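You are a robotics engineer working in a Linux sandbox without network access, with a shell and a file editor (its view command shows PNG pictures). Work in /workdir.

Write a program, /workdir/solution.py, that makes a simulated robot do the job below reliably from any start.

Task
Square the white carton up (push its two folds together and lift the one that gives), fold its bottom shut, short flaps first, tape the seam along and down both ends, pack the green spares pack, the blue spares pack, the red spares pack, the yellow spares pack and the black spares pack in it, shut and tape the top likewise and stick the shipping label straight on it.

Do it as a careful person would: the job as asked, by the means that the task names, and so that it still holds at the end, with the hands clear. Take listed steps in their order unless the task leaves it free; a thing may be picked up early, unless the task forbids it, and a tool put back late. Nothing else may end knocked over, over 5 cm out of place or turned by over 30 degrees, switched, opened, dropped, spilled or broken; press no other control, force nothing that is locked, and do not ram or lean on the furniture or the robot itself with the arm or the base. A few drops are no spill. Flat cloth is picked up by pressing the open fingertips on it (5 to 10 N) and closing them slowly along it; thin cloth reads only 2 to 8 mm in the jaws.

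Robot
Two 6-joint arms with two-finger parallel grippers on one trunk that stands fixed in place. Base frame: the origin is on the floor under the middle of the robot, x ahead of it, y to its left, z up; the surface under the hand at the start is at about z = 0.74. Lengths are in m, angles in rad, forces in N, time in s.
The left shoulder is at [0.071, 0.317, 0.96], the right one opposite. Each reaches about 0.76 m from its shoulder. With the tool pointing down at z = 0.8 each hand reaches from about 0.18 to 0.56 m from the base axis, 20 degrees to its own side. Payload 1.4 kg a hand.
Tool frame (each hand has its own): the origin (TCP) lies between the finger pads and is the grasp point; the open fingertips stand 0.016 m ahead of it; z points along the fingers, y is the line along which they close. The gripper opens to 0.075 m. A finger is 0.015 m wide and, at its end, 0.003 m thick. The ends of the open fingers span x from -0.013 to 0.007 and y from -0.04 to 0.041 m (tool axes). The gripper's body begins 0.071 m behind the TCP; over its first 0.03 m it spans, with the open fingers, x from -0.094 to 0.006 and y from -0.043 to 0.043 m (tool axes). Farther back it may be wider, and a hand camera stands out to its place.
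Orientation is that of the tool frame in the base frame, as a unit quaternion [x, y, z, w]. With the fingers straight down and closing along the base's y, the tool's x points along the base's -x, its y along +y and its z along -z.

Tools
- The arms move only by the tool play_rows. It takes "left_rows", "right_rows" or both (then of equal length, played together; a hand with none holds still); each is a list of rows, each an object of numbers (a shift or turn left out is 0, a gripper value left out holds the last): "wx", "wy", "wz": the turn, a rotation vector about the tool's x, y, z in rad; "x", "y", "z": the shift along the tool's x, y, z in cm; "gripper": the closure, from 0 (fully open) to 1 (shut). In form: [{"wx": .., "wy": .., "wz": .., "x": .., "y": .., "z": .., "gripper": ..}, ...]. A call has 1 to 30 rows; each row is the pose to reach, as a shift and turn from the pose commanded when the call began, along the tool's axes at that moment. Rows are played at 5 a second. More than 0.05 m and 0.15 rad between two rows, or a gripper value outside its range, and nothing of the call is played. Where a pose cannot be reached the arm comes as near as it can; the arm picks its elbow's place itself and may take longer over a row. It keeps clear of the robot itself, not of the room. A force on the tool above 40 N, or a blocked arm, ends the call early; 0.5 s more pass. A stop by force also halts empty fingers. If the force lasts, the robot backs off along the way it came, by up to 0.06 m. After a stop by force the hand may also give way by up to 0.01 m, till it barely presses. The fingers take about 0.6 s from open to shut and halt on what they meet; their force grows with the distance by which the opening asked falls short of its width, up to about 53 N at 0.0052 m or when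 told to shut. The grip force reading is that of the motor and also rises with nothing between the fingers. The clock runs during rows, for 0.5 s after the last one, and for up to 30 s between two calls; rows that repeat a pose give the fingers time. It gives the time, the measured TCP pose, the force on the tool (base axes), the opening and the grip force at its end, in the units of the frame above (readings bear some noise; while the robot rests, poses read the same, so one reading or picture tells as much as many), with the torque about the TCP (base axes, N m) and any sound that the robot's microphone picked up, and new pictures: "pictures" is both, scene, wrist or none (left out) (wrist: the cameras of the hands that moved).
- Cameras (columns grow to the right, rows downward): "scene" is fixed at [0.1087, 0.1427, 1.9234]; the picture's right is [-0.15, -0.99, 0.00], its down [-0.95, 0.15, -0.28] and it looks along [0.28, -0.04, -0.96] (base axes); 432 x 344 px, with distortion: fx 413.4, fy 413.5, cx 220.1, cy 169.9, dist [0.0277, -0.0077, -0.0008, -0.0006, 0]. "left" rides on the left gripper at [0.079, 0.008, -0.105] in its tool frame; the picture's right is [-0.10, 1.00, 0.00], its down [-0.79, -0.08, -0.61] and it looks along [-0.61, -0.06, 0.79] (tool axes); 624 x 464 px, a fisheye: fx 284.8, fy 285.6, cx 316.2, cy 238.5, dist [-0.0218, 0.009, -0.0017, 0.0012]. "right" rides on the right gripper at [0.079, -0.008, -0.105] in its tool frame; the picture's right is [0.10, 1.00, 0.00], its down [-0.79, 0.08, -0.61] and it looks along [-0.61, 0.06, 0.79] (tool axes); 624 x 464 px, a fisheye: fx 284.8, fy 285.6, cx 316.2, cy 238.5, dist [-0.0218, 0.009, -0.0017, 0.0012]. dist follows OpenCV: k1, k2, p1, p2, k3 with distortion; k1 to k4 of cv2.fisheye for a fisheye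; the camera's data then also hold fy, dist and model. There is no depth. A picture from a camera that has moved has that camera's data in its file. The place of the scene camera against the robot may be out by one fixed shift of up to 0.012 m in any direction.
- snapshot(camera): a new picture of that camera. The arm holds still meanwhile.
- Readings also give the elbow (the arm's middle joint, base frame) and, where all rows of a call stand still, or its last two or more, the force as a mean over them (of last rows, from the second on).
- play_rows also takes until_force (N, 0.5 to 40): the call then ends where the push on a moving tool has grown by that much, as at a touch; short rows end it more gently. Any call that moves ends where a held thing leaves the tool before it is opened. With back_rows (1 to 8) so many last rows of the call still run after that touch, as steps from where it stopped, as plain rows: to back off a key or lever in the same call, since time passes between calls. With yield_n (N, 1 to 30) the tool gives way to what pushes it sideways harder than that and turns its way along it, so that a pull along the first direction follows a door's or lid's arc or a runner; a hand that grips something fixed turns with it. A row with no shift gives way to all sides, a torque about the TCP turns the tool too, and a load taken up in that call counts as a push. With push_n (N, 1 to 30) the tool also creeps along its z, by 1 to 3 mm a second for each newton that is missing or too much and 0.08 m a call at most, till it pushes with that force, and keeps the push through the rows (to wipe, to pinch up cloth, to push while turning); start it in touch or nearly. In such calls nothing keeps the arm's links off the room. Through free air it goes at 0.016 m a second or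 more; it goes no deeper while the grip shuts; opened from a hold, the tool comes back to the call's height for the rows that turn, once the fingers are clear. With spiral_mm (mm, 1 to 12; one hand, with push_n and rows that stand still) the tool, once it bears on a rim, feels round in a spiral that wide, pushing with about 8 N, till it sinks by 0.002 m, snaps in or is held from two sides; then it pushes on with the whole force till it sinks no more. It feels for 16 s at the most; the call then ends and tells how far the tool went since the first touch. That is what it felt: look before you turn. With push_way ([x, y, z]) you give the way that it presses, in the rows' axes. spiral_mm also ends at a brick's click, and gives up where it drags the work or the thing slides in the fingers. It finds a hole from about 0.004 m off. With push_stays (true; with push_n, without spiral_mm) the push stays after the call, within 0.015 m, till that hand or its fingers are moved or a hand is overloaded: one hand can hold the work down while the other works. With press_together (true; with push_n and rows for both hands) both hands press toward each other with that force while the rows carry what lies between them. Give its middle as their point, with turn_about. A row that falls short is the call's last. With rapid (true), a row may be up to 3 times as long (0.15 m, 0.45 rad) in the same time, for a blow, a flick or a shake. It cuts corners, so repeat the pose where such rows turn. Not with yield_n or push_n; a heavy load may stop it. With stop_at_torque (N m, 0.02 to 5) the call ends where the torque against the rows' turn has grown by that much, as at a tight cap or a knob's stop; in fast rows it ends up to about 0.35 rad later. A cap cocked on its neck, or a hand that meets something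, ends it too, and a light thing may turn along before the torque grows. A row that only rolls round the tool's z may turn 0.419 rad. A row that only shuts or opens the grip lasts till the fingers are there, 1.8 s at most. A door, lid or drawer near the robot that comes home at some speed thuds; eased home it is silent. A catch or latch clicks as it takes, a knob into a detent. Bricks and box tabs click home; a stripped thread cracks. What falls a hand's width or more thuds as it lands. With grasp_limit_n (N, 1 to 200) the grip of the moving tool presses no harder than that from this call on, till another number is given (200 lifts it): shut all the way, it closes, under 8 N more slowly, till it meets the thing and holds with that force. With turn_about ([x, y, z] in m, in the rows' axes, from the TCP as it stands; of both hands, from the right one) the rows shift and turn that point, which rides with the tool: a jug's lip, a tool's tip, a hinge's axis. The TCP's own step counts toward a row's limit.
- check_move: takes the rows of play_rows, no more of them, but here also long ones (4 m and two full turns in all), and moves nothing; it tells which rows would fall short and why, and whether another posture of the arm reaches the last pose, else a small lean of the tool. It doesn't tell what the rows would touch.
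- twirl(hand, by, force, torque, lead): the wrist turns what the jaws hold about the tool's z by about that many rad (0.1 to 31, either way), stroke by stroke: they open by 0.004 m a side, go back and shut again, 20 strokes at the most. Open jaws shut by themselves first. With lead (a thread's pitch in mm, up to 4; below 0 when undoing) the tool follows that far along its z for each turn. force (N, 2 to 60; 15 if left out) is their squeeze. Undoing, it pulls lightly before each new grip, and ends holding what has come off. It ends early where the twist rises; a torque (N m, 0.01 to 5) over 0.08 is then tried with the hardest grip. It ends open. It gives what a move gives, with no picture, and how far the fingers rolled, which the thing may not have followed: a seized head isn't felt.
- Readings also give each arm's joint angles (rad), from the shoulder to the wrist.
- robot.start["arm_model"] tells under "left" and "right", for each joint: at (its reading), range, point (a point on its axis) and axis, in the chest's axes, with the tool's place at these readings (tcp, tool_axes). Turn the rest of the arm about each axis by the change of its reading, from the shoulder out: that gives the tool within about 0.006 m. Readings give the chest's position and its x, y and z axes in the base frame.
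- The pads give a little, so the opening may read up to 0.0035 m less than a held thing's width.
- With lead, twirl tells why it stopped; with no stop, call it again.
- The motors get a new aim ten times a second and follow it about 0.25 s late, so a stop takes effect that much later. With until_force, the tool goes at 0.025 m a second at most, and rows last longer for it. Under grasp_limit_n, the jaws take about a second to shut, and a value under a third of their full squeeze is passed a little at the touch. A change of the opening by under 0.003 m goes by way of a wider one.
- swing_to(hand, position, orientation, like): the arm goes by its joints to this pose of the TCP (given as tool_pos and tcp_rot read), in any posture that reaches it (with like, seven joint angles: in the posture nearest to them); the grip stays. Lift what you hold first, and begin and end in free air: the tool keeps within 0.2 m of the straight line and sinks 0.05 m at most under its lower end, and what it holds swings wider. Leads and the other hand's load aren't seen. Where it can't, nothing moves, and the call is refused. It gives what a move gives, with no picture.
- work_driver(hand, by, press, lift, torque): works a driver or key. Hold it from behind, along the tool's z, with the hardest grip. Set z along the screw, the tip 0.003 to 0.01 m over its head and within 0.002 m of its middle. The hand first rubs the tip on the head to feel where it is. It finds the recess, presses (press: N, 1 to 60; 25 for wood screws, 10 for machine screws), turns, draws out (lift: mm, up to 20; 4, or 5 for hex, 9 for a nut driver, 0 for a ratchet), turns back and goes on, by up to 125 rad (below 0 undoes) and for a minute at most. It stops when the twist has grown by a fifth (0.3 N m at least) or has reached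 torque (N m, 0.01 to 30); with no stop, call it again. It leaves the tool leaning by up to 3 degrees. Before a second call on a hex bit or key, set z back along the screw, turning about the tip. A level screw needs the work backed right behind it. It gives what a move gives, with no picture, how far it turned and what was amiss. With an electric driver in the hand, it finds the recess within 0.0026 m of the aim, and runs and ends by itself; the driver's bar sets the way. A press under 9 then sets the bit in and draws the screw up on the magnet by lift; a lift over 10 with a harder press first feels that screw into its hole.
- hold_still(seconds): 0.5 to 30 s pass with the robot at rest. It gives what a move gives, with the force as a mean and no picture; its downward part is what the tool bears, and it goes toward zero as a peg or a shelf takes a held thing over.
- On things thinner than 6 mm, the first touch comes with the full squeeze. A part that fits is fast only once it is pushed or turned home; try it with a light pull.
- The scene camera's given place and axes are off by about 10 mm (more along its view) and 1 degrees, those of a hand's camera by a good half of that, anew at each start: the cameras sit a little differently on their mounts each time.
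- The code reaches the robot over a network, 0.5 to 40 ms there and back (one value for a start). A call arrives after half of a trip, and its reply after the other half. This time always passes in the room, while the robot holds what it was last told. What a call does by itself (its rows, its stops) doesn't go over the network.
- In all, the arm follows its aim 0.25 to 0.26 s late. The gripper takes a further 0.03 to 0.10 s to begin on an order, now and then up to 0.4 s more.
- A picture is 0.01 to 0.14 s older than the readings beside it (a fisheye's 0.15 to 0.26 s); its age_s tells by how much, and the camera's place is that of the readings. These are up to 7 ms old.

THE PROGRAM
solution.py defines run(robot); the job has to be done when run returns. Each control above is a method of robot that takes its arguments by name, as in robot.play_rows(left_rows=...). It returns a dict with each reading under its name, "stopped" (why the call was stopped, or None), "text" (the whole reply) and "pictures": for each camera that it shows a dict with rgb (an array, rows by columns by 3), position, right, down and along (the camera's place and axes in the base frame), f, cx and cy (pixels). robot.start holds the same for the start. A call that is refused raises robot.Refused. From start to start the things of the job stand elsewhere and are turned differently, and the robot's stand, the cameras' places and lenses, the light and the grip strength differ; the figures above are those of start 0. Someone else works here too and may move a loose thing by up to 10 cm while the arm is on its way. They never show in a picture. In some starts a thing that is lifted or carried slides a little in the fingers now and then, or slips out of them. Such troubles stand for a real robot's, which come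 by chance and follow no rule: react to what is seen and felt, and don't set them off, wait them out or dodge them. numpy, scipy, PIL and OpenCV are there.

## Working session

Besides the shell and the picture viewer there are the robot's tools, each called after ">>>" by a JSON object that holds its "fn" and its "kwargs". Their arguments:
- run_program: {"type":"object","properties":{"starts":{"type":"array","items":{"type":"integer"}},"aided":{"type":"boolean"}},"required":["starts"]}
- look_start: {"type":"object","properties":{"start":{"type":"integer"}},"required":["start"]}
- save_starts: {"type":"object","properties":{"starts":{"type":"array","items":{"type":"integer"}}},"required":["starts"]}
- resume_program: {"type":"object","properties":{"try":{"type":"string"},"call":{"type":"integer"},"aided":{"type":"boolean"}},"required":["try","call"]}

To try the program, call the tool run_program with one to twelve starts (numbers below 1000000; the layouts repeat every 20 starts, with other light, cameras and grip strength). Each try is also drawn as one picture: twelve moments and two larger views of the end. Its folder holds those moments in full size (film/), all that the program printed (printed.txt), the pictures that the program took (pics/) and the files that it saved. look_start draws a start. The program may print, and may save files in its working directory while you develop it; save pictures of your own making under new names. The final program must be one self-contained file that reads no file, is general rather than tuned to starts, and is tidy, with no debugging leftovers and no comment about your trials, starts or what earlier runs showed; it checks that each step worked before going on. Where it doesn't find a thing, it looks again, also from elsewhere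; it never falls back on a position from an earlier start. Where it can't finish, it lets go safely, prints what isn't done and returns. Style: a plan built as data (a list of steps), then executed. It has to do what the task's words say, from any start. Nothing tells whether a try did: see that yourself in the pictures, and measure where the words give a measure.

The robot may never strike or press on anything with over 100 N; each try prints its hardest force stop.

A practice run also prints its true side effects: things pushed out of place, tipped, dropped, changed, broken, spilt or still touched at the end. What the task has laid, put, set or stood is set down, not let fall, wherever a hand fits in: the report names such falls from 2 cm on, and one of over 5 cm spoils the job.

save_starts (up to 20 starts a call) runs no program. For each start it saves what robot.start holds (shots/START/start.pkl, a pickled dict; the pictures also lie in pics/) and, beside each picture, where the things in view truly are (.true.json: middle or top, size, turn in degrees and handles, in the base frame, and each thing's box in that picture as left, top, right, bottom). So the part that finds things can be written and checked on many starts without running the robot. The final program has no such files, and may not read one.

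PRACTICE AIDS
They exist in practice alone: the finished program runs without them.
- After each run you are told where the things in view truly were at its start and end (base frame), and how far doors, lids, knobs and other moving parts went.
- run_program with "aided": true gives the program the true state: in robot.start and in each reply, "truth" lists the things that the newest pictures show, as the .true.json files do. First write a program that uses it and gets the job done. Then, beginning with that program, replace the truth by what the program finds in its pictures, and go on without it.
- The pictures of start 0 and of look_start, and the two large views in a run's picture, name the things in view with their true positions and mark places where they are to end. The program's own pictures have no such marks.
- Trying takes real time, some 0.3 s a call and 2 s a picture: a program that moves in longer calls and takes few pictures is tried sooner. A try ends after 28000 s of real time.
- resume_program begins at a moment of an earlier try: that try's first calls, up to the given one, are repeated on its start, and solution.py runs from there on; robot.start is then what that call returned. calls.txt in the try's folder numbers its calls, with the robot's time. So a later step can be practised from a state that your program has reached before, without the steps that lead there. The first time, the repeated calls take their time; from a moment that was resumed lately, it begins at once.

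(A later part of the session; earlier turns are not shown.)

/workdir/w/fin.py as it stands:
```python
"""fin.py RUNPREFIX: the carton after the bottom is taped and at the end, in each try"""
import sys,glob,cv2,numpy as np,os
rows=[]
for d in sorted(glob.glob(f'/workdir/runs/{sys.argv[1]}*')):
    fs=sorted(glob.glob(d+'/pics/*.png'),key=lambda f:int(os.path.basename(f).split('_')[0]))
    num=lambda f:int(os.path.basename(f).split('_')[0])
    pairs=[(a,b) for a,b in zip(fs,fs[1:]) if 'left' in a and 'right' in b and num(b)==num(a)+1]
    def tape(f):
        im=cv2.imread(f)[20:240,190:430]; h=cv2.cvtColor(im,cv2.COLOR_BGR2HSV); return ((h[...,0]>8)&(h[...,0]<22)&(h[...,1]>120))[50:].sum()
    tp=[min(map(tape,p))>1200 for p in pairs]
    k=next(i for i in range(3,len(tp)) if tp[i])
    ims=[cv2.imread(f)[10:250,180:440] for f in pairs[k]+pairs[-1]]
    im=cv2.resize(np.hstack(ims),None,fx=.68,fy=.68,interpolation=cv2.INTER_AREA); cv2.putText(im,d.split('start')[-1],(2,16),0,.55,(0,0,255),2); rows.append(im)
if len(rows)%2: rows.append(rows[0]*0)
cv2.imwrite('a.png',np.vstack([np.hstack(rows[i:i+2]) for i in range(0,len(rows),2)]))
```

View /workdir/w/a.png

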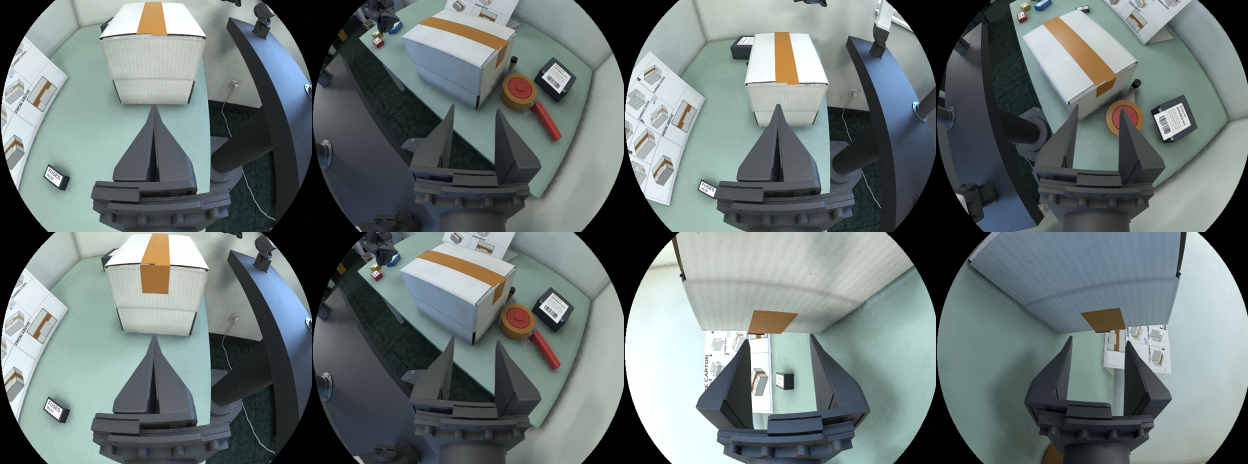

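>>> {"fn": "run_program", "kwargs": {"starts": [140,160,161,164,166,168,169,170,155,159]}}

```text
start 140: the program ran to its end; ended at 1095 s after 553 calls; force stops 0; side effects: none; picture: runs/124_start140/film.png
truly, at the start (base frame, m): white carton middle [0.366, 0.153, 0.742], turned -73.0 degrees; spares pack middle [0.649, 0.178, 0.76], turned 89.0 degrees; white carton inside top [0.323, 0.14, 0.828], turned -73.0 degrees; spares pack middle [0.455, 0.547, 0.756], turned 20.0 degrees; spares pack middle [0.442, 0.365, 0.753], turned -110.0 degrees; spares pack middle [0.551, 0.447, 0.755], turned -124.0 degrees; spares pack middle [0.594, 0.312, 0.752], turned -43.0 degrees; shipping label middle [0.622, -0.415, 0.815], turned -126.0 degrees; white carton back bottom flap middle [0.324, -0.037, 0.752], turned to 0.0 degrees (shut 90.0, open 0.0); white carton back wall middle [0.414, -0.01, 0.752], turned to 178.0 degrees (shut 90.0, open 0.0); white carton front bottom flap middle [0.276, 0.126, 0.742], turned to 0.0 degrees (shut 90.0, open 0.0); white carton left bottom flap middle [0.269, 0.161, 0.749], turned to 0.0 degrees (shut 90.0, open 0.0); white carton left wall middle [0.356, 0.187, 0.749], turned to 2.0 degrees (shut 90.0, open 0.0); white carton back top flap middle [0.504, 0.017, 0.752], turned to 0.0 degrees (shut 90.0, open 0.0); white carton front top flap middle [0.456, 0.18, 0.742], turned to 0.0 degrees (shut 90.0, open 0.0); white carton left top flap middle [0.442, 0.212, 0.749], turned to 0.0 degrees (shut 90.0, open 0.0)
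truly, at the end (base frame, m): white carton middle [0.517, 0.003, 0.792], turned -91.0 degrees; shipping label middle [0.388, 0.006, 0.845], turned -3.0 degrees; white carton right wall middle [0.427, -0.12, 0.792], turned to 88.1 degrees (shut 90.0, open 0.0); white carton left wall middle [0.433, 0.124, 0.792], turned to 88.1 degrees (shut 90.0, open 0.0); red tape gun middle [0.474, -0.252, 0.769], turned 1.0 degrees; white carton right top flap middle [0.427, -0.076, 0.839], turned to 89.9 degrees (shut 90.0, open 0.0); white carton left top flap middle [0.433, 0.081, 0.839], turned to 89.9 degrees (shut 90.0, open 0.0); white carton back top flap middle [0.387, 0.0, 0.843], turned to 90.2 degrees (shut 90.0, open 0.0); white carton back wall middle [0.343, 0.001, 0.792], turned to 91.9 degrees (shut 90.0, open 0.0); white carton front top flap middle [0.474, 0.004, 0.843], turned to 90.1 degrees (shut 90.0, open 0.0); label feeder middle [0.643, -0.43, 0.777], turned -126.0 degrees
truly, parts that move: white carton back bottom flap turns from 90 (shut) to 0 (open) degrees: 0 at the start, 0 to 90.3 on the way, 90 at the end; white carton back wall turns from 90 (shut) to 0 (open) degrees: 178 at the start, 46 to 178 on the way, 91.9 at the end; white carton front bottom flap turns from 90 (shut) to 0 (open) degrees: 0 at the start, 0 to 90.3 on the way, 90 at the end; white carton left bottom flap turns from 90 (shut) to 0 (open) degrees: 0 at the start, -1.2 to 135.2 on the way, 89.7 at the end; white carton left wall turns from 90 (shut) to 0 (open) degrees: 2 at the start, 2 to 103 on the way, 88.1 at the end; white carton back top flap turns from 90 (shut) to 0 (open) degrees: 0 at the start, 0 to 90.3 on the way, 90.2 at the end; white carton front top flap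 turns from 90 (shut) to 0 (open) degrees: 0 at the start, -6.2 to 90.3 on the way, 90.1 at the end; white carton left top flap turns from 90 (shut) to 0 (open) degrees: 0 at the start, -0.5 to 126.2 on the way, 89.9 at the end
The carton is packed, taped and labelled.

start 160: the program ran to its end; ended at 1124 s after 558 calls; force stops 0; side effects: none; picture: runs/124_start160/film.png
truly, at the start (base frame, m): white carton middle [0.366, 0.153, 0.742], turned -73.0 degrees; spares pack middle [0.649, 0.178, 0.76], turned 89.0 degrees; white carton inside top [0.323, 0.14, 0.828], turned -73.0 degrees; spares pack middle [0.455, 0.547, 0.756], turned 20.0 degrees; spares pack middle [0.442, 0.365, 0.753], turned -110.0 degrees; spares pack middle [0.551, 0.447, 0.755], turned -124.0 degrees; spares pack middle [0.594, 0.312, 0.752], turned -43.0 degrees; shipping label middle [0.622, -0.415, 0.815], turned -126.0 degrees; white carton back bottom flap middle [0.324, -0.037, 0.752], turned to 0.0 degrees (shut 90.0, open 0.0); white carton back wall middle [0.414, -0.01, 0.752], turned to 178.0 degrees (shut 90.0, open 0.0); white carton front bottom flap middle [0.276, 0.126, 0.742], turned to 0.0 degrees (shut 90.0, open 0.0); white carton left bottom flap middle [0.269, 0.161, 0.749], turned to 0.0 degrees (shut 90.0, open 0.0); white carton back top flap middle [0.504, 0.017, 0.752], turned to 0.0 degrees (shut 90.0, open 0.0); white carton left wall middle [0.356, 0.187, 0.749], turned to 2.0 degrees (shut 90.0, open 0.0); white carton front top flap middle [0.456, 0.18, 0.742], turned to 0.0 degrees (shut 90.0, open 0.0); red tape gun middle [0.463, -0.256, 0.769], turned 2.0 degrees
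truly, at the end (base frame, m): white carton middle [0.517, 0.004, 0.792], turned -91.0 degrees; shipping label middle [0.387, 0.008, 0.845], turned -2.0 degrees; red tape gun middle [0.462, -0.255, 0.769], turned 3.0 degrees; white carton left wall middle [0.431, 0.125, 0.792], turned to 88.7 degrees (shut 90.0, open 0.0); white carton right wall middle [0.428, -0.119, 0.792], turned to 88.7 degrees (shut 90.0, open 0.0); white carton left top flap middle [0.431, 0.082, 0.839], turned to 89.9 degrees (shut 90.0, open 0.0); white carton right top flap middle [0.428, -0.075, 0.839], turned to 89.9 degrees (shut 90.0, open 0.0); white carton back top flap middle [0.386, 0.002, 0.843], turned to 90.2 degrees (shut 90.0, open 0.0); white carton back wall middle [0.343, 0.003, 0.792], turned to 91.3 degrees (shut 90.0, open 0.0); white carton front top flap middle [0.473, 0.005, 0.843], turned to 90.1 degrees (shut 90.0, open 0.0); label feeder middle [0.643, -0.43, 0.777], turned -126.0 degrees
truly, parts that move: white carton back bottom flap turns from 90 (shut) to 0 (open) degrees: 0 at the start, 0 to 90.3 on the way, 90 at the end; white carton back wall turns from 90 (shut) to 0 (open) degrees: 178 at the start, 45.1 to 178 on the way, 91.3 at the end; white carton front bottom flap turns from 90 (shut) to 0 (open) degrees: 0 at the start, 0 to 90.3 on the way, 90 at the end; white carton left bottom flap turns from 90 (shut) to 0 (open) degrees: 0 at the start, -0.2 to 134.3 on the way, 89.7 at the end; white carton back top flap turns from 90 (shut) to 0 (open) degrees: 0 at the start, 0 to 90.3 on the way, 90.2 at the end; white carton left wall turns from 90 (shut) to 0 (open) degrees: 2 at the start, 2 to 104.5 on the way, 88.7 at the end; white carton front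 top flap turns from 90 (shut) to 0 (open) degrees: 0 at the start, -5.4 to 90.3 on the way, 90.1 at the end; white carton left top flap turns from 90 (shut) to 0 (open) degrees: 0 at the start, -0.6 to 126.2 on the way, 89.9 at the end
The carton is packed, taped and labelled.

start 161: the program ran to its end; ended at 1108 s after 567 calls; force stops 0; side effects: none; picture: runs/124_start161/film.png
truly, at the start (base frame, m): white carton middle [0.266, 0.048, 0.742], turned -90.0 degrees; spares pack middle [0.5, 0.417, 0.76], turned -126.0 degrees; white carton inside top [0.221, 0.048, 0.828], turned -90.0 degrees; spares pack middle [0.283, 0.449, 0.756], turned -109.0 degrees; spares pack middle [0.261, 0.292, 0.753], turned 172.0 degrees; spares pack middle [0.43, 0.3, 0.755], turned 39.0 degrees; spares pack middle [0.485, 0.146, 0.752], turned -167.0 degrees; shipping label middle [0.52, -0.534, 0.815], turned -117.0 degrees; white carton back wall middle [0.267, -0.122, 0.752], turned to 178.0 degrees (shut 90.0, open 0.0); white carton back top flap middle [0.36, -0.122, 0.752], turned to 0.0 degrees (shut 90.0, open 0.0); white carton back bottom flap middle [0.173, -0.122, 0.752], turned to 0.0 degrees (shut 90.0, open 0.0); white carton left wall middle [0.266, 0.083, 0.749], turned to 2.0 degrees (shut 90.0, open 0.0); white carton front top flap middle [0.36, 0.048, 0.742], turned to 0.0 degrees (shut 90.0, open 0.0); white carton front bottom flap middle [0.172, 0.048, 0.742], turned to 0.0 degrees (shut 90.0, open 0.0); white carton left top flap middle [0.356, 0.083, 0.749], turned to 0.0 degrees (shut 90.0, open 0.0); white carton left bottom flap middle [0.176, 0.083, 0.749], turned to 0.0 degrees (shut 90.0, open 0.0)
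truly, at the end (base frame, m): white carton middle [0.511, 0.004, 0.792], turned -91.0 degrees; shipping label middle [0.378, 0.009, 0.845], turned -3.0 degrees; red tape gun middle [0.363, -0.358, 0.769], turned 2.0 degrees; white carton left wall middle [0.426, 0.125, 0.792], turned to 87.8 degrees (shut 90.0, open 0.0); white carton right wall middle [0.421, -0.119, 0.792], turned to 87.8 degrees (shut 90.0, open 0.0); white carton left top flap middle [0.427, 0.082, 0.839], turned to 89.9 degrees (shut 90.0, open 0.0); white carton right top flap middle [0.42, -0.076, 0.839], turned to 89.9 degrees (shut 90.0, open 0.0); white carton back top flap middle [0.38, 0.001, 0.843], turned to 90.2 degrees (shut 90.0, open 0.0); white carton back wall middle [0.337, 0.002, 0.792], turned to 92.2 degrees (shut 90.0, open 0.0); white carton front top flap middle [0.467, 0.005, 0.843], turned to 90.1 degrees (shut 90.0, open 0.0); label feeder middle [0.543, -0.546, 0.777], turned -117.0 degrees
truly, parts that move: white carton back wall turns from 90 (shut) to 0 (open) degrees: 178 at the start, 45 to 178 on the way, 92.2 at the end; white carton back top flap turns from 90 (shut) to 0 (open) degrees: 0 at the start, 0 to 90.3 on the way, 90.2 at the end; white carton back bottom flap turns from 90 (shut) to 0 (open) degrees: 0 at the start, 0 to 90.3 on the way, 90 at the end; white carton left wall turns from 90 (shut) to 0 (open) degrees: 2 at the start, 2 to 106.9 on the way, 87.8 at the end; white carton front top flap turns from 90 (shut) to 0 (open) degrees: 0 at the start, -1 to 90.3 on the way, 90.1 at the end; white carton front bottom flap turns from 90 (shut) to 0 (open) degrees: 0 at the start, 0 to 90.3 on the way, 90 at the end; white carton left top flap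 turns from 90 (shut) to 0 (open) degrees: 0 at the start, -0.3 to 115 on the way, 89.9 at the end; white carton left bottom flap turns from 90 (shut) to 0 (open) degrees: 0 at the start, -0.5 to 133.6 on the way, 89.7 at the end
The carton is packed, taped and labelled.

start 164: the program ran to its end; ended at 1090 s after 556 calls; force stops 0; side effects: none; picture: runs/124_start164/film.png
truly, at the start (base frame, m): white carton middle [0.4, 0.09, 0.742], turned -90.0 degrees; spares pack middle [0.431, 0.296, 0.76], turned -175.0 degrees; white carton inside top [0.355, 0.09, 0.828], turned -90.0 degrees; spares pack middle [0.371, 0.424, 0.756], turned -133.0 degrees; spares pack middle [0.589, 0.209, 0.753], turned 11.0 degrees; spares pack middle [0.26, 0.388, 0.755], turned -140.0 degrees; spares pack middle [0.615, 0.298, 0.752], turned 109.0 degrees; shipping label middle [0.505, -0.455, 0.815], turned -90.0 degrees; white carton back bottom flap middle [0.306, -0.08, 0.752], turned to 0.0 degrees (shut 90.0, open 0.0); white carton front bottom flap middle [0.306, 0.09, 0.742], turned to 0.0 degrees (shut 90.0, open 0.0); white carton left bottom flap middle [0.31, 0.125, 0.749], turned to 0.0 degrees (shut 90.0, open 0.0); white carton back wall middle [0.4, -0.08, 0.752], turned to 178.0 degrees (shut 90.0, open 0.0); white carton left wall middle [0.4, 0.125, 0.749], turned to 2.0 degrees (shut 90.0, open 0.0); white carton back top flap middle [0.494, -0.08, 0.752], turned to 0.0 degrees (shut 90.0, open 0.0); white carton front top flap middle [0.494, 0.09, 0.742], turned to 0.0 degrees (shut 90.0, open 0.0); white carton left top flap middle [0.49, 0.125, 0.749], turned to 0.0 degrees (shut 90.0, open 0.0)
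truly, at the end (base frame, m): white carton middle [0.513, 0.004, 0.792], turned -92.0 degrees; shipping label middle [0.384, 0.01, 0.845], turned -4.0 degrees; red tape gun middle [0.412, -0.308, 0.769], turned 2.0 degrees; white carton left wall middle [0.43, 0.126, 0.792], turned to 87.8 degrees (shut 90.0, open 0.0); white carton right wall middle [0.422, -0.118, 0.792], turned to 87.8 degrees (shut 90.0, open 0.0); white carton left top flap middle [0.43, 0.082, 0.839], turned to 89.9 degrees (shut 90.0, open 0.0); white carton right top flap middle [0.422, -0.075, 0.839], turned to 89.9 degrees (shut 90.0, open 0.0); label feeder middle [0.531, -0.455, 0.777], turned -90.0 degrees; white carton back top flap middle [0.383, 0.002, 0.843], turned to 90.1 degrees (shut 90.0, open 0.0); white carton back wall middle [0.339, 0.003, 0.792], turned to 92.2 degrees (shut 90.0, open 0.0); white carton front top flap middle [0.47, 0.006, 0.843], turned to 90.1 degrees (shut 90.0, open 0.0)
truly, parts that move: white carton back bottom flap turns from 90 (shut) to 0 (open) degrees: 0 at the start, -0.2 to 90.3 on the way, 90 at the end; white carton front bottom flap turns from 90 (shut) to 0 (open) degrees: 0 at the start, -0.5 to 90.3 on the way, 90 at the end; white carton left bottom flap turns from 90 (shut) to 0 (open) degrees: 0 at the start, 0 to 133 on the way, 89.7 at the end; white carton back wall turns from 90 (shut) to 0 (open) degrees: 178 at the start, 45.7 to 178 on the way, 92.2 at the end; white carton left wall turns from 90 (shut) to 0 (open) degrees: 2 at the start, 2 to 106.1 on the way, 87.8 at the end; white carton back top flap turns from 90 (shut) to 0 (open) degrees: 0 at the start, 0 to 90.3 on the way, 90.1 at the end; white carton front top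 flap turns from 90 (shut) to 0 (open) degrees: 0 at the start, -1.8 to 90.3 on the way, 90.1 at the end; white carton left top flap turns from 90 (shut) to 0 (open) degrees: 0 at the start, -0.5 to 125.5 on the way, 89.9 at the end
The carton is packed, taped and labelled.

start 166: the program ran to its end; ended at 1201 s after 606 calls; force stops 0; side effects: none; picture: runs/124_start166/film.png
truly, at the start (base frame, m): white carton middle [0.393, 0.21, 0.742], turned -71.0 degrees; spares pack middle [0.58, 0.432, 0.76], turned -120.0 degrees; white carton inside top [0.351, 0.196, 0.828], turned -71.0 degrees; spares pack middle [0.3, 0.443, 0.756], turned -1.0 degrees; spares pack middle [0.515, 0.544, 0.753], turned -34.0 degrees; spares pack middle [0.441, 0.417, 0.755], turned 158.0 degrees; spares pack middle [0.621, 0.265, 0.752], turned 116.0 degrees; shipping label middle [0.532, -0.37, 0.815], turned -121.0 degrees; white carton back bottom flap middle [0.359, 0.019, 0.752], turned to 0.0 degrees (shut 90.0, open 0.0); white carton back wall middle [0.448, 0.049, 0.752], turned to 178.0 degrees (shut 90.0, open 0.0); white carton left wall middle [0.382, 0.243, 0.749], turned to 2.0 degrees (shut 90.0, open 0.0); white carton left bottom flap middle [0.297, 0.214, 0.749], turned to 0.0 degrees (shut 90.0, open 0.0); white carton front bottom flap middle [0.305, 0.18, 0.742], turned to 0.0 degrees (shut 90.0, open 0.0); white carton left top flap middle [0.467, 0.272, 0.749], turned to 0.0 degrees (shut 90.0, open 0.0); red tape gun middle [0.413, -0.206, 0.769], turned 2.0 degrees; white carton front top flap middle [0.482, 0.24, 0.742], turned to 0.0 degrees (shut 90.0, open 0.0)
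truly, at the end (base frame, m): white carton middle [0.512, 0.043, 0.792], turned -90.0 degrees; shipping label middle [0.378, 0.048, 0.845], turned -1.0 degrees; white carton left wall middle [0.425, 0.164, 0.792], turned to 89.4 degrees (shut 90.0, open 0.0); white carton left top flap middle [0.425, 0.121, 0.839], turned to 89.9 degrees (shut 90.0, open 0.0); red tape gun middle [0.412, -0.206, 0.769], turned 2.0 degrees; white carton back top flap middle [0.382, 0.041, 0.843], turned to 90.2 degrees (shut 90.0, open 0.0); white carton right wall middle [0.425, -0.08, 0.792], turned to 89.4 degrees (shut 90.0, open 0.0); white carton back wall middle [0.338, 0.041, 0.792], turned to 90.6 degrees (shut 90.0, open 0.0); label feeder middle [0.555, -0.383, 0.777], turned -121.0 degrees; white carton right top flap middle [0.425, -0.037, 0.839], turned to 89.9 degrees (shut 90.0, open 0.0); white carton front top flap middle [0.469, 0.043, 0.843], turned to 90.1 degrees (shut 90.0, open 0.0)
truly, parts that move: white carton back bottom flap turns from 90 (shut) to 0 (open) degrees: 0 at the start, 0 to 90.3 on the way, 90 at the end; white carton back wall turns from 90 (shut) to 0 (open) degrees: 178 at the start, 46.1 to 178 on the way, 90.6 at the end; white carton left wall turns from 90 (shut) to 0 (open) degrees: 2 at the start, 2 to 133.9 on the way, 89.4 at the end; white carton left bottom flap turns from 90 (shut) to 0 (open) degrees: 0 at the start, 0 to 134.3 on the way, 89.7 at the end; white carton front bottom flap turns from 90 (shut) to 0 (open) degrees: 0 at the start, 0 to 90.3 on the way, 90 at the end; white carton left top flap turns from 90 (shut) to 0 (open) degrees: 0 at the start, -0.4 to 126.2 on the way, 89.9 at the end; white carton front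 top flap turns from 90 (shut) to 0 (open) degrees: 0 at the start, -5.6 to 90.3 on the way, 90.1 at the end; white carton back top flap turns from 90 (shut) to 0 (open) degrees: 0 at the start, 0 to 90.3 on the way, 90.2 at the end
Trouble: the move was stopped: stopped in row 12 (right hand): the held thing left the tool; the commanded pose is now the measured one.
Trouble: the move was stopped: stopped in row 4 (left hand): the held thing left the tool; the commanded pose is now the measured one.
The carton is packed, taped and labelled.

start 168: the program ran to its end; ended at 1318 s after 677 calls; force stops 0; side effects: none; picture: runs/124_start168/film.png
truly, at the start (base frame, m): spares pack middle [0.627, 0.457, 0.76], turned -72.0 degrees; white carton inside top [0.455, 0.19, 0.828], turned -90.0 degrees; spares pack middle [0.443, 0.406, 0.756], turned -91.0 degrees; spares pack middle [0.563, 0.341, 0.753], turned -177.0 degrees; spares pack middle [0.49, 0.57, 0.755], turned 68.0 degrees; spares pack middle [0.674, 0.292, 0.752], turned -99.0 degrees; shipping label middle [0.605, -0.355, 0.815], turned -90.0 degrees; white carton back bottom flap middle [0.406, 0.02, 0.752], turned to 0.0 degrees (shut 90.0, open 0.0); white carton right bottom flap middle [0.41, -0.015, 0.745], turned to -0.0 degrees (shut 90.0, open 0.0); white carton back wall middle [0.5, 0.02, 0.752], turned to 178.0 degrees (shut 90.0, open 0.0); white carton front bottom flap middle [0.406, 0.19, 0.742], turned to 0.0 degrees (shut 90.0, open 0.0); white carton left bottom flap middle [0.41, 0.225, 0.749], turned to 0.0 degrees (shut 90.0, open 0.0); white carton left wall middle [0.5, 0.225, 0.749], turned to 2.0 degrees (shut 90.0, open 0.0); white carton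 back top flap middle [0.594, 0.02, 0.752], turned to 0.0 degrees (shut 90.0, open 0.0); red tape gun middle [0.513, -0.206, 0.769], turned 2.0 degrees; white carton front top flap middle [0.594, 0.19, 0.742], turned to 0.0 degrees (shut 90.0, open 0.0)
truly, at the end (base frame, m): white carton middle [0.518, 0.004, 0.792], turned -90.0 degrees; shipping label middle [0.39, 0.004, 0.845], turned 0.0 degrees; white carton left wall middle [0.431, 0.125, 0.792], turned to 89.5 degrees (shut 90.0, open 0.0); white carton right wall middle [0.432, -0.118, 0.792], turned to 89.5 degrees (shut 90.0, open 0.0); white carton left top flap middle [0.432, 0.082, 0.839], turned to 89.9 degrees (shut 90.0, open 0.0); white carton right top flap middle [0.432, -0.075, 0.839], turned to 89.9 degrees (shut 90.0, open 0.0); red tape gun middle [0.512, -0.206, 0.769], turned 3.0 degrees; white carton back top flap middle [0.388, 0.003, 0.843], turned to 90.2 degrees (shut 90.0, open 0.0); white carton back wall middle [0.345, 0.002, 0.792], turned to 90.5 degrees (shut 90.0, open 0.0); white carton front top flap middle [0.475, 0.004, 0.843], turned to 90.1 degrees (shut 90.0, open 0.0); label feeder middle [0.631, -0.355, 0.777], turned -90.0 degrees
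truly, parts that move: white carton back bottom flap turns from 90 (shut) to 0 (open) degrees: 0 at the start, -1.3 to 90.3 on the way, 90 at the end; white carton right bottom flap turns from 90 (shut) to 0 (open) degrees: -0 at the start, -0 to 132 on the way, 89.7 at the end; white carton back wall turns from 90 (shut) to 0 (open) degrees: 178 at the start, 46.1 to 178 on the way, 90.5 at the end; white carton front bottom flap turns from 90 (shut) to 0 (open) degrees: 0 at the start, -1.5 to 90.3 on the way, 90 at the end; white carton left bottom flap turns from 90 (shut) to 0 (open) degrees: 0 at the start, -1 to 137.3 on the way, 89.7 at the end; white carton left wall turns from 90 (shut) to 0 (open) degrees: 2 at the start, 2 to 106 on the way, 89.5 at the end; white carton back top flap turns from 90 (shut) to 0 (open) degrees: 0 at the start, 0 to 90.3 on the way, 90.2 at the end; white carton front top flap turns from 90 (shut) to 0 (open) degrees: 0 at the start, -4.3 to 90.3 on the way, 90.1 at the end
Trouble: the gun was not where it had been.
Trouble: the move was stopped: stopped in row 14 (left hand): the held thing left the tool; the commanded pose is now the measured one.
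The carton is packed, taped and labelled.

start 169: the program ran to its end; ended at 1174 s after 583 calls; force stops 0; side effects: none; picture: runs/124_start169/film.png
truly, at the start (base frame, m): white carton middle [0.338, 0.228, 0.742], turned -93.0 degrees; spares pack middle [0.358, 0.436, 0.76], turned 116.0 degrees; white carton inside top [0.294, 0.23, 0.828], turned -93.0 degrees; spares pack middle [0.623, 0.438, 0.756], turned 4.0 degrees; spares pack middle [0.527, 0.545, 0.753], turned 138.0 degrees; spares pack middle [0.331, 0.624, 0.755], turned 76.0 degrees; spares pack middle [0.528, 0.251, 0.752], turned 32.0 degrees; shipping label middle [0.465, -0.347, 0.815], turned -70.0 degrees; white carton back bottom flap middle [0.236, 0.063, 0.752], turned to 0.0 degrees (shut 90.0, open 0.0); white carton back wall middle [0.33, 0.059, 0.752], turned to 178.0 degrees (shut 90.0, open 0.0); white carton left bottom flap middle [0.25, 0.268, 0.749], turned to 0.0 degrees (shut 90.0, open 0.0); white carton left wall middle [0.34, 0.263, 0.749], turned to 2.0 degrees (shut 90.0, open 0.0); white carton back top flap middle [0.424, 0.054, 0.752], turned to 0.0 degrees (shut 90.0, open 0.0); white carton front bottom flap middle [0.245, 0.233, 0.742], turned to 0.0 degrees (shut 90.0, open 0.0); white carton left top flap middle [0.43, 0.259, 0.749], turned to 0.0 degrees (shut 90.0, open 0.0); red tape gun middle [0.413, -0.156, 0.769], turned 2.0 degrees
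truly, at the end (base frame, m): white carton middle [0.512, 0.086, 0.792], turned -90.0 degrees; shipping label middle [0.383, 0.084, 0.845], turned 0.0 degrees; white carton left top flap middle [0.425, 0.163, 0.839], turned to 89.9 degrees (shut 90.0, open 0.0); white carton left wall middle [0.425, 0.206, 0.792], turned to 88.9 degrees (shut 90.0, open 0.0); white carton back top flap middle [0.381, 0.083, 0.843], turned to 90.2 degrees (shut 90.0, open 0.0); label feeder middle [0.49, -0.338, 0.777], turned -70.0 degrees; white carton back wall middle [0.338, 0.083, 0.792], turned to 91.1 degrees (shut 90.0, open 0.0); red tape gun middle [0.413, -0.156, 0.769], turned 3.0 degrees; white carton front top flap middle [0.468, 0.086, 0.843], turned to 90.1 degrees (shut 90.0, open 0.0); white carton right wall middle [0.425, -0.037, 0.792], turned to 88.9 degrees (shut 90.0, open 0.0); white carton right top flap middle [0.424, 0.006, 0.839], turned to 89.9 degrees (shut 90.0, open 0.0)
truly, parts that move: white carton back bottom flap turns from 90 (shut) to 0 (open) degrees: 0 at the start, 0 to 90.3 on the way, 90 at the end; white carton back wall turns from 90 (shut) to 0 (open) degrees: 178 at the start, 45 to 178 on the way, 91.1 at the end; white carton left bottom flap turns from 90 (shut) to 0 (open) degrees: 0 at the start, -0.1 to 132.6 on the way, 89.7 at the end; white carton left wall turns from 90 (shut) to 0 (open) degrees: 2 at the start, 2 to 106.6 on the way, 88.9 at the end; white carton back top flap turns from 90 (shut) to 0 (open) degrees: 0 at the start, 0 to 90.3 on the way, 90.2 at the end; white carton front bottom flap turns from 90 (shut) to 0 (open) degrees: 0 at the start, 0 to 90.3 on the way, 90 at the end; white carton left top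 flap turns from 90 (shut) to 0 (open) degrees: 0 at the start, 0 to 125.5 on the way, 89.9 at the end; white carton front top flap turns from 90 (shut) to 0 (open) degrees: 0 at the start, -3.3 to 90.3 on the way, 90.1 at the end
Trouble: the move was stopped: stopped in row 12 (left hand): the held thing left the tool; the commanded pose is now the measured one.
The carton is packed, taped and labelled.

start 170: the program ran to its end; ended at 1186 s after 600 calls; force stops 0; side effects: none; picture: runs/124_start170/film.png
truly, at the start (base frame, m): spares pack middle [0.359, 0.288, 0.76], turned -14.0 degrees; white carton inside top [0.334, 0.088, 0.828], turned -105.0 degrees; spares pack middle [0.606, 0.267, 0.756], turned -89.0 degrees; spares pack middle [0.566, 0.017, 0.753], turned -98.0 degrees; spares pack middle [0.275, 0.375, 0.755], turned 42.0 degrees; spares pack middle [0.641, 0.06, 0.752], turned 118.0 degrees; shipping label middle [0.45, -0.461, 0.815], turned -114.0 degrees; red tape gun middle [0.413, -0.306, 0.769], turned 2.0 degrees; label feeder middle [0.473, -0.471, 0.777], turned -114.0 degrees; white carton left bottom flap middle [0.3, 0.133, 0.749], turned to 0.0 degrees (shut 90.0, open 0.0); white carton left wall middle [0.386, 0.11, 0.749], turned to 2.0 degrees (shut 90.0, open 0.0); white carton front bottom flap middle [0.287, 0.1, 0.742], turned to 0.0 degrees (shut 90.0, open 0.0); white carton left top flap middle [0.473, 0.086, 0.749], turned to 0.0 degrees (shut 90.0, open 0.0); white carton right wall middle [0.324, -0.122, 0.745], turned to 2.0 degrees (shut 90.0, open 0.0); white carton right top flap middle [0.41, -0.145, 0.745], turned to -0.0 degrees (shut 90.0, open 0.0); white carton front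 top flap middle [0.468, 0.051, 0.742], turned to 0.0 degrees (shut 90.0, open 0.0)
truly, at the end (base frame, m): white carton middle [0.513, 0.002, 0.792], turned -92.0 degrees; shipping label middle [0.383, 0.001, 0.845], turned -3.0 degrees; red tape gun middle [0.419, -0.309, 0.769], turned 4.0 degrees; white carton right wall middle [0.422, -0.12, 0.792], turned to 87.8 degrees (shut 90.0, open 0.0); white carton left wall middle [0.429, 0.123, 0.792], turned to 87.8 degrees (shut 90.0, open 0.0); label feeder middle [0.473, -0.471, 0.777], turned -114.0 degrees; white carton right top flap middle [0.422, -0.077, 0.839], turned to 89.9 degrees (shut 90.0, open 0.0); white carton left top flap middle [0.43, 0.08, 0.839], turned to 89.9 degrees (shut 90.0, open 0.0); white carton back top flap middle [0.382, 0.0, 0.843], turned to 90.2 degrees (shut 90.0, open 0.0); white carton back wall middle [0.339, 0.001, 0.792], turned to 92.2 degrees (shut 90.0, open 0.0); white carton front top flap middle [0.47, 0.003, 0.843], turned to 90.1 degrees (shut 90.0, open 0.0)
truly, parts that move: white carton left bottom flap turns from 90 (shut) to 0 (open) degrees: 0 at the start, -0.8 to 130.8 on the way, 89.7 at the end; white carton left wall turns from 90 (shut) to 0 (open) degrees: 2 at the start, 2 to 106.1 on the way, 87.8 at the end; white carton front bottom flap turns from 90 (shut) to 0 (open) degrees: 0 at the start, 0 to 90.3 on the way, 90 at the end; white carton left top flap turns from 90 (shut) to 0 (open) degrees: 0 at the start, -0.6 to 123.2 on the way, 89.9 at the end; white carton right wall turns from 90 (shut) to 0 (open) degrees: 2 at the start, 2 to 135 on the way, 87.8 at the end; white carton right top flap turns from 90 (shut) to 0 (open) degrees: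 -0 at the start, -0.5 to 125.5 on the way, 89.9 at the end; white carton front top flap turns from 90 (shut) to 0 (open) degrees: 0 at the start, -4.1 to 90.3 on the way, 90.1 at the end; white carton right bottom flap turns from 90 (shut) to 0 (open) degrees: -0 at the start, -0 to 134.2 on the way, 89.7 at the end
The carton is packed, taped and labelled.

start 155: the program ran to its end; ended at 1175 s after 564 calls; force stops 0; side effects: none; picture: runs/124_start155/film.png
truly, at the start (base frame, m): white carton middle [0.411, 0.296, 0.742], turned -91.0 degrees; spares pack middle [0.693, 0.422, 0.76], turned 67.0 degrees; white carton inside top [0.367, 0.297, 0.828], turned -91.0 degrees; spares pack middle [0.31, 0.481, 0.756], turned -108.0 degrees; spares pack middle [0.536, 0.522, 0.753], turned 97.0 degrees; spares pack middle [0.351, 0.591, 0.755], turned -114.0 degrees; spares pack middle [0.44, 0.543, 0.752], turned 7.0 degrees; shipping label middle [0.694, -0.191, 0.815], turned -110.0 degrees; white carton back bottom flap middle [0.315, 0.128, 0.752], turned to 0.0 degrees (shut 90.0, open 0.0); white carton left bottom flap middle [0.322, 0.333, 0.749], turned to 0.0 degrees (shut 90.0, open 0.0); white carton left wall middle [0.412, 0.331, 0.749], turned to 2.0 degrees (shut 90.0, open 0.0); white carton back wall middle [0.408, 0.126, 0.752], turned to 178.0 degrees (shut 90.0, open 0.0); white carton front bottom flap middle [0.318, 0.298, 0.742], turned to 0.0 degrees (shut 90.0, open 0.0); white carton left top flap middle [0.502, 0.33, 0.749], turned to 0.0 degrees (shut 90.0, open 0.0); white carton back top flap middle [0.502, 0.125, 0.752], turned to 0.0 degrees (shut 90.0, open 0.0); white carton front top flap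 middle [0.505, 0.294, 0.742], turned to 0.0 degrees (shut 90.0, open 0.0)
truly, at the end (base frame, m): white carton middle [0.537, 0.083, 0.792], turned -92.0 degrees; shipping label middle [0.408, 0.09, 0.845], turned -2.0 degrees; white carton left top flap middle [0.454, 0.161, 0.839], turned to 89.9 degrees (shut 90.0, open 0.0); white carton left wall middle [0.454, 0.204, 0.792], turned to 87.8 degrees (shut 90.0, open 0.0); white carton back top flap middle [0.407, 0.081, 0.843], turned to 90.2 degrees (shut 90.0, open 0.0); white carton back wall middle [0.363, 0.082, 0.792], turned to 92.2 degrees (shut 90.0, open 0.0); white carton front top flap middle [0.494, 0.084, 0.843], turned to 90.1 degrees (shut 90.0, open 0.0); red tape gun middle [0.468, -0.161, 0.769], turned 0.0 degrees; white carton right wall middle [0.446, -0.039, 0.792], turned to 87.8 degrees (shut 90.0, open 0.0); white carton right top flap middle [0.446, 0.004, 0.839], turned to 89.9 degrees (shut 90.0, open 0.0)
truly, parts that move: white carton back bottom flap turns from 90 (shut) to 0 (open) degrees: 0 at the start, -1.1 to 90.3 on the way, 90 at the end; white carton left bottom flap turns from 90 (shut) to 0 (open) degrees: 0 at the start, -0.3 to 133.5 on the way, 89.7 at the end; white carton left wall turns from 90 (shut) to 0 (open) degrees: 2 at the start, 2 to 108 on the way, 87.8 at the end; white carton back wall turns from 90 (shut) to 0 (open) degrees: 178 at the start, 47 to 178 on the way, 92.2 at the end; white carton front bottom flap turns from 90 (shut) to 0 (open) degrees: 0 at the start, -1.5 to 90.3 on the way, 90 at the end; white carton left top flap turns from 90 (shut) to 0 (open) degrees: 0 at the start, -0.6 to 126.2 on the way, 89.9 at the end; white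 carton back top flap turns from 90 (shut) to 0 (open) degrees: 0 at the start, 0 to 90.3 on the way, 90.2 at the end; white carton front top flap turns from 90 (shut) to 0 (open) degrees: 0 at the start, -2.6 to 90.3 on the way, 90.1 at the end
The carton is packed, taped and labelled.

start 159: the program ran to its end; ended at 1022 s after 517 calls; force stops 0; side effects: none; picture: runs/124_start159/film.png
truly, at the start (base frame, m): white carton middle [0.4, 0.14, 0.742], turned -90.0 degrees; spares pack middle [0.382, 0.518, 0.76], turned -97.0 degrees; white carton inside top [0.355, 0.14, 0.828], turned -90.0 degrees; spares pack middle [0.264, 0.4, 0.756], turned -23.0 degrees; spares pack middle [0.488, 0.441, 0.753], turned -74.0 degrees; spares pack middle [0.598, 0.386, 0.755], turned 80.0 degrees; spares pack middle [0.48, 0.308, 0.752], turned 174.0 degrees; shipping label middle [0.505, -0.405, 0.815], turned -90.0 degrees; white carton back bottom flap middle [0.306, -0.03, 0.752], turned to 0.0 degrees (shut 90.0, open 0.0); white carton back wall middle [0.4, -0.03, 0.752], turned to 178.0 degrees (shut 90.0, open 0.0); white carton front bottom flap middle [0.306, 0.14, 0.742], turned to 0.0 degrees (shut 90.0, open 0.0); white carton left bottom flap middle [0.31, 0.175, 0.749], turned to 0.0 degrees (shut 90.0, open 0.0); white carton left wall middle [0.4, 0.175, 0.749], turned to 2.0 degrees (shut 90.0, open 0.0); white carton back top flap middle [0.494, -0.03, 0.752], turned to 0.0 degrees (shut 90.0, open 0.0); white carton front top flap middle [0.494, 0.14, 0.742], turned to 0.0 degrees (shut 90.0, open 0.0); white carton left top flap middle [0.49, 0.175, 0.749], turned to 0.0 degrees (shut 90.0, open 0.0)
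truly, at the end (base frame, m): white carton middle [0.568, 0.043, 0.792], turned -91.0 degrees; shipping label middle [0.439, 0.043, 0.845], turned -1.0 degrees; red tape gun middle [0.415, -0.257, 0.769], turned 4.0 degrees; white carton left wall middle [0.484, 0.164, 0.792], turned to 88.2 degrees (shut 90.0, open 0.0); white carton left top flap middle [0.484, 0.121, 0.839], turned to 89.9 degrees (shut 90.0, open 0.0); label feeder middle [0.531, -0.405, 0.777], turned -90.0 degrees; white carton back top flap middle [0.438, 0.041, 0.843], turned to 90.1 degrees (shut 90.0, open 0.0); white carton back wall middle [0.395, 0.042, 0.792], turned to 91.8 degrees (shut 90.0, open 0.0); white carton right wall middle [0.479, -0.079, 0.792], turned to 88.2 degrees (shut 90.0, open 0.0); white carton right top flap middle [0.478, -0.036, 0.839], turned to 89.9 degrees (shut 90.0, open 0.0); white carton front top flap middle [0.525, 0.044, 0.843], turned to 90.1 degrees (shut 90.0, open 0.0)
truly, parts that move: white carton back bottom flap turns from 90 (shut) to 0 (open) degrees: 0 at the start, 0 to 90.3 on the way, 90 at the end; white carton back wall turns from 90 (shut) to 0 (open) degrees: 178 at the start, 45.9 to 178 on the way, 91.8 at the end; white carton front bottom flap turns from 90 (shut) to 0 (open) degrees: 0 at the start, 0 to 90.3 on the way, 90 at the end; white carton left bottom flap turns from 90 (shut) to 0 (open) degrees: 0 at the start, -0.7 to 130.2 on the way, 89.7 at the end; white carton left wall turns from 90 (shut) to 0 (open) degrees: 2 at the start, 2 to 105.6 on the way, 88.2 at the end; white carton back top flap turns from 90 (shut) to 0 (open) degrees: 0 at the start, 0 to 90.3 on the way, 90.1 at the end; white carton front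 top flap turns from 90 (shut) to 0 (open) degrees: 0 at the start, -1.8 to 90.3 on the way, 90.1 at the end; white carton left top flap turns from 90 (shut) to 0 (open) degrees: 0 at the start, -0.8 to 115 on the way, 89.9 at the end
The carton is packed, taped and labelled.
```

```bash
cd /workdir/w; cp ../solution.py sol_b4.py; python fin.py 124_
```

```text
(no output)
```

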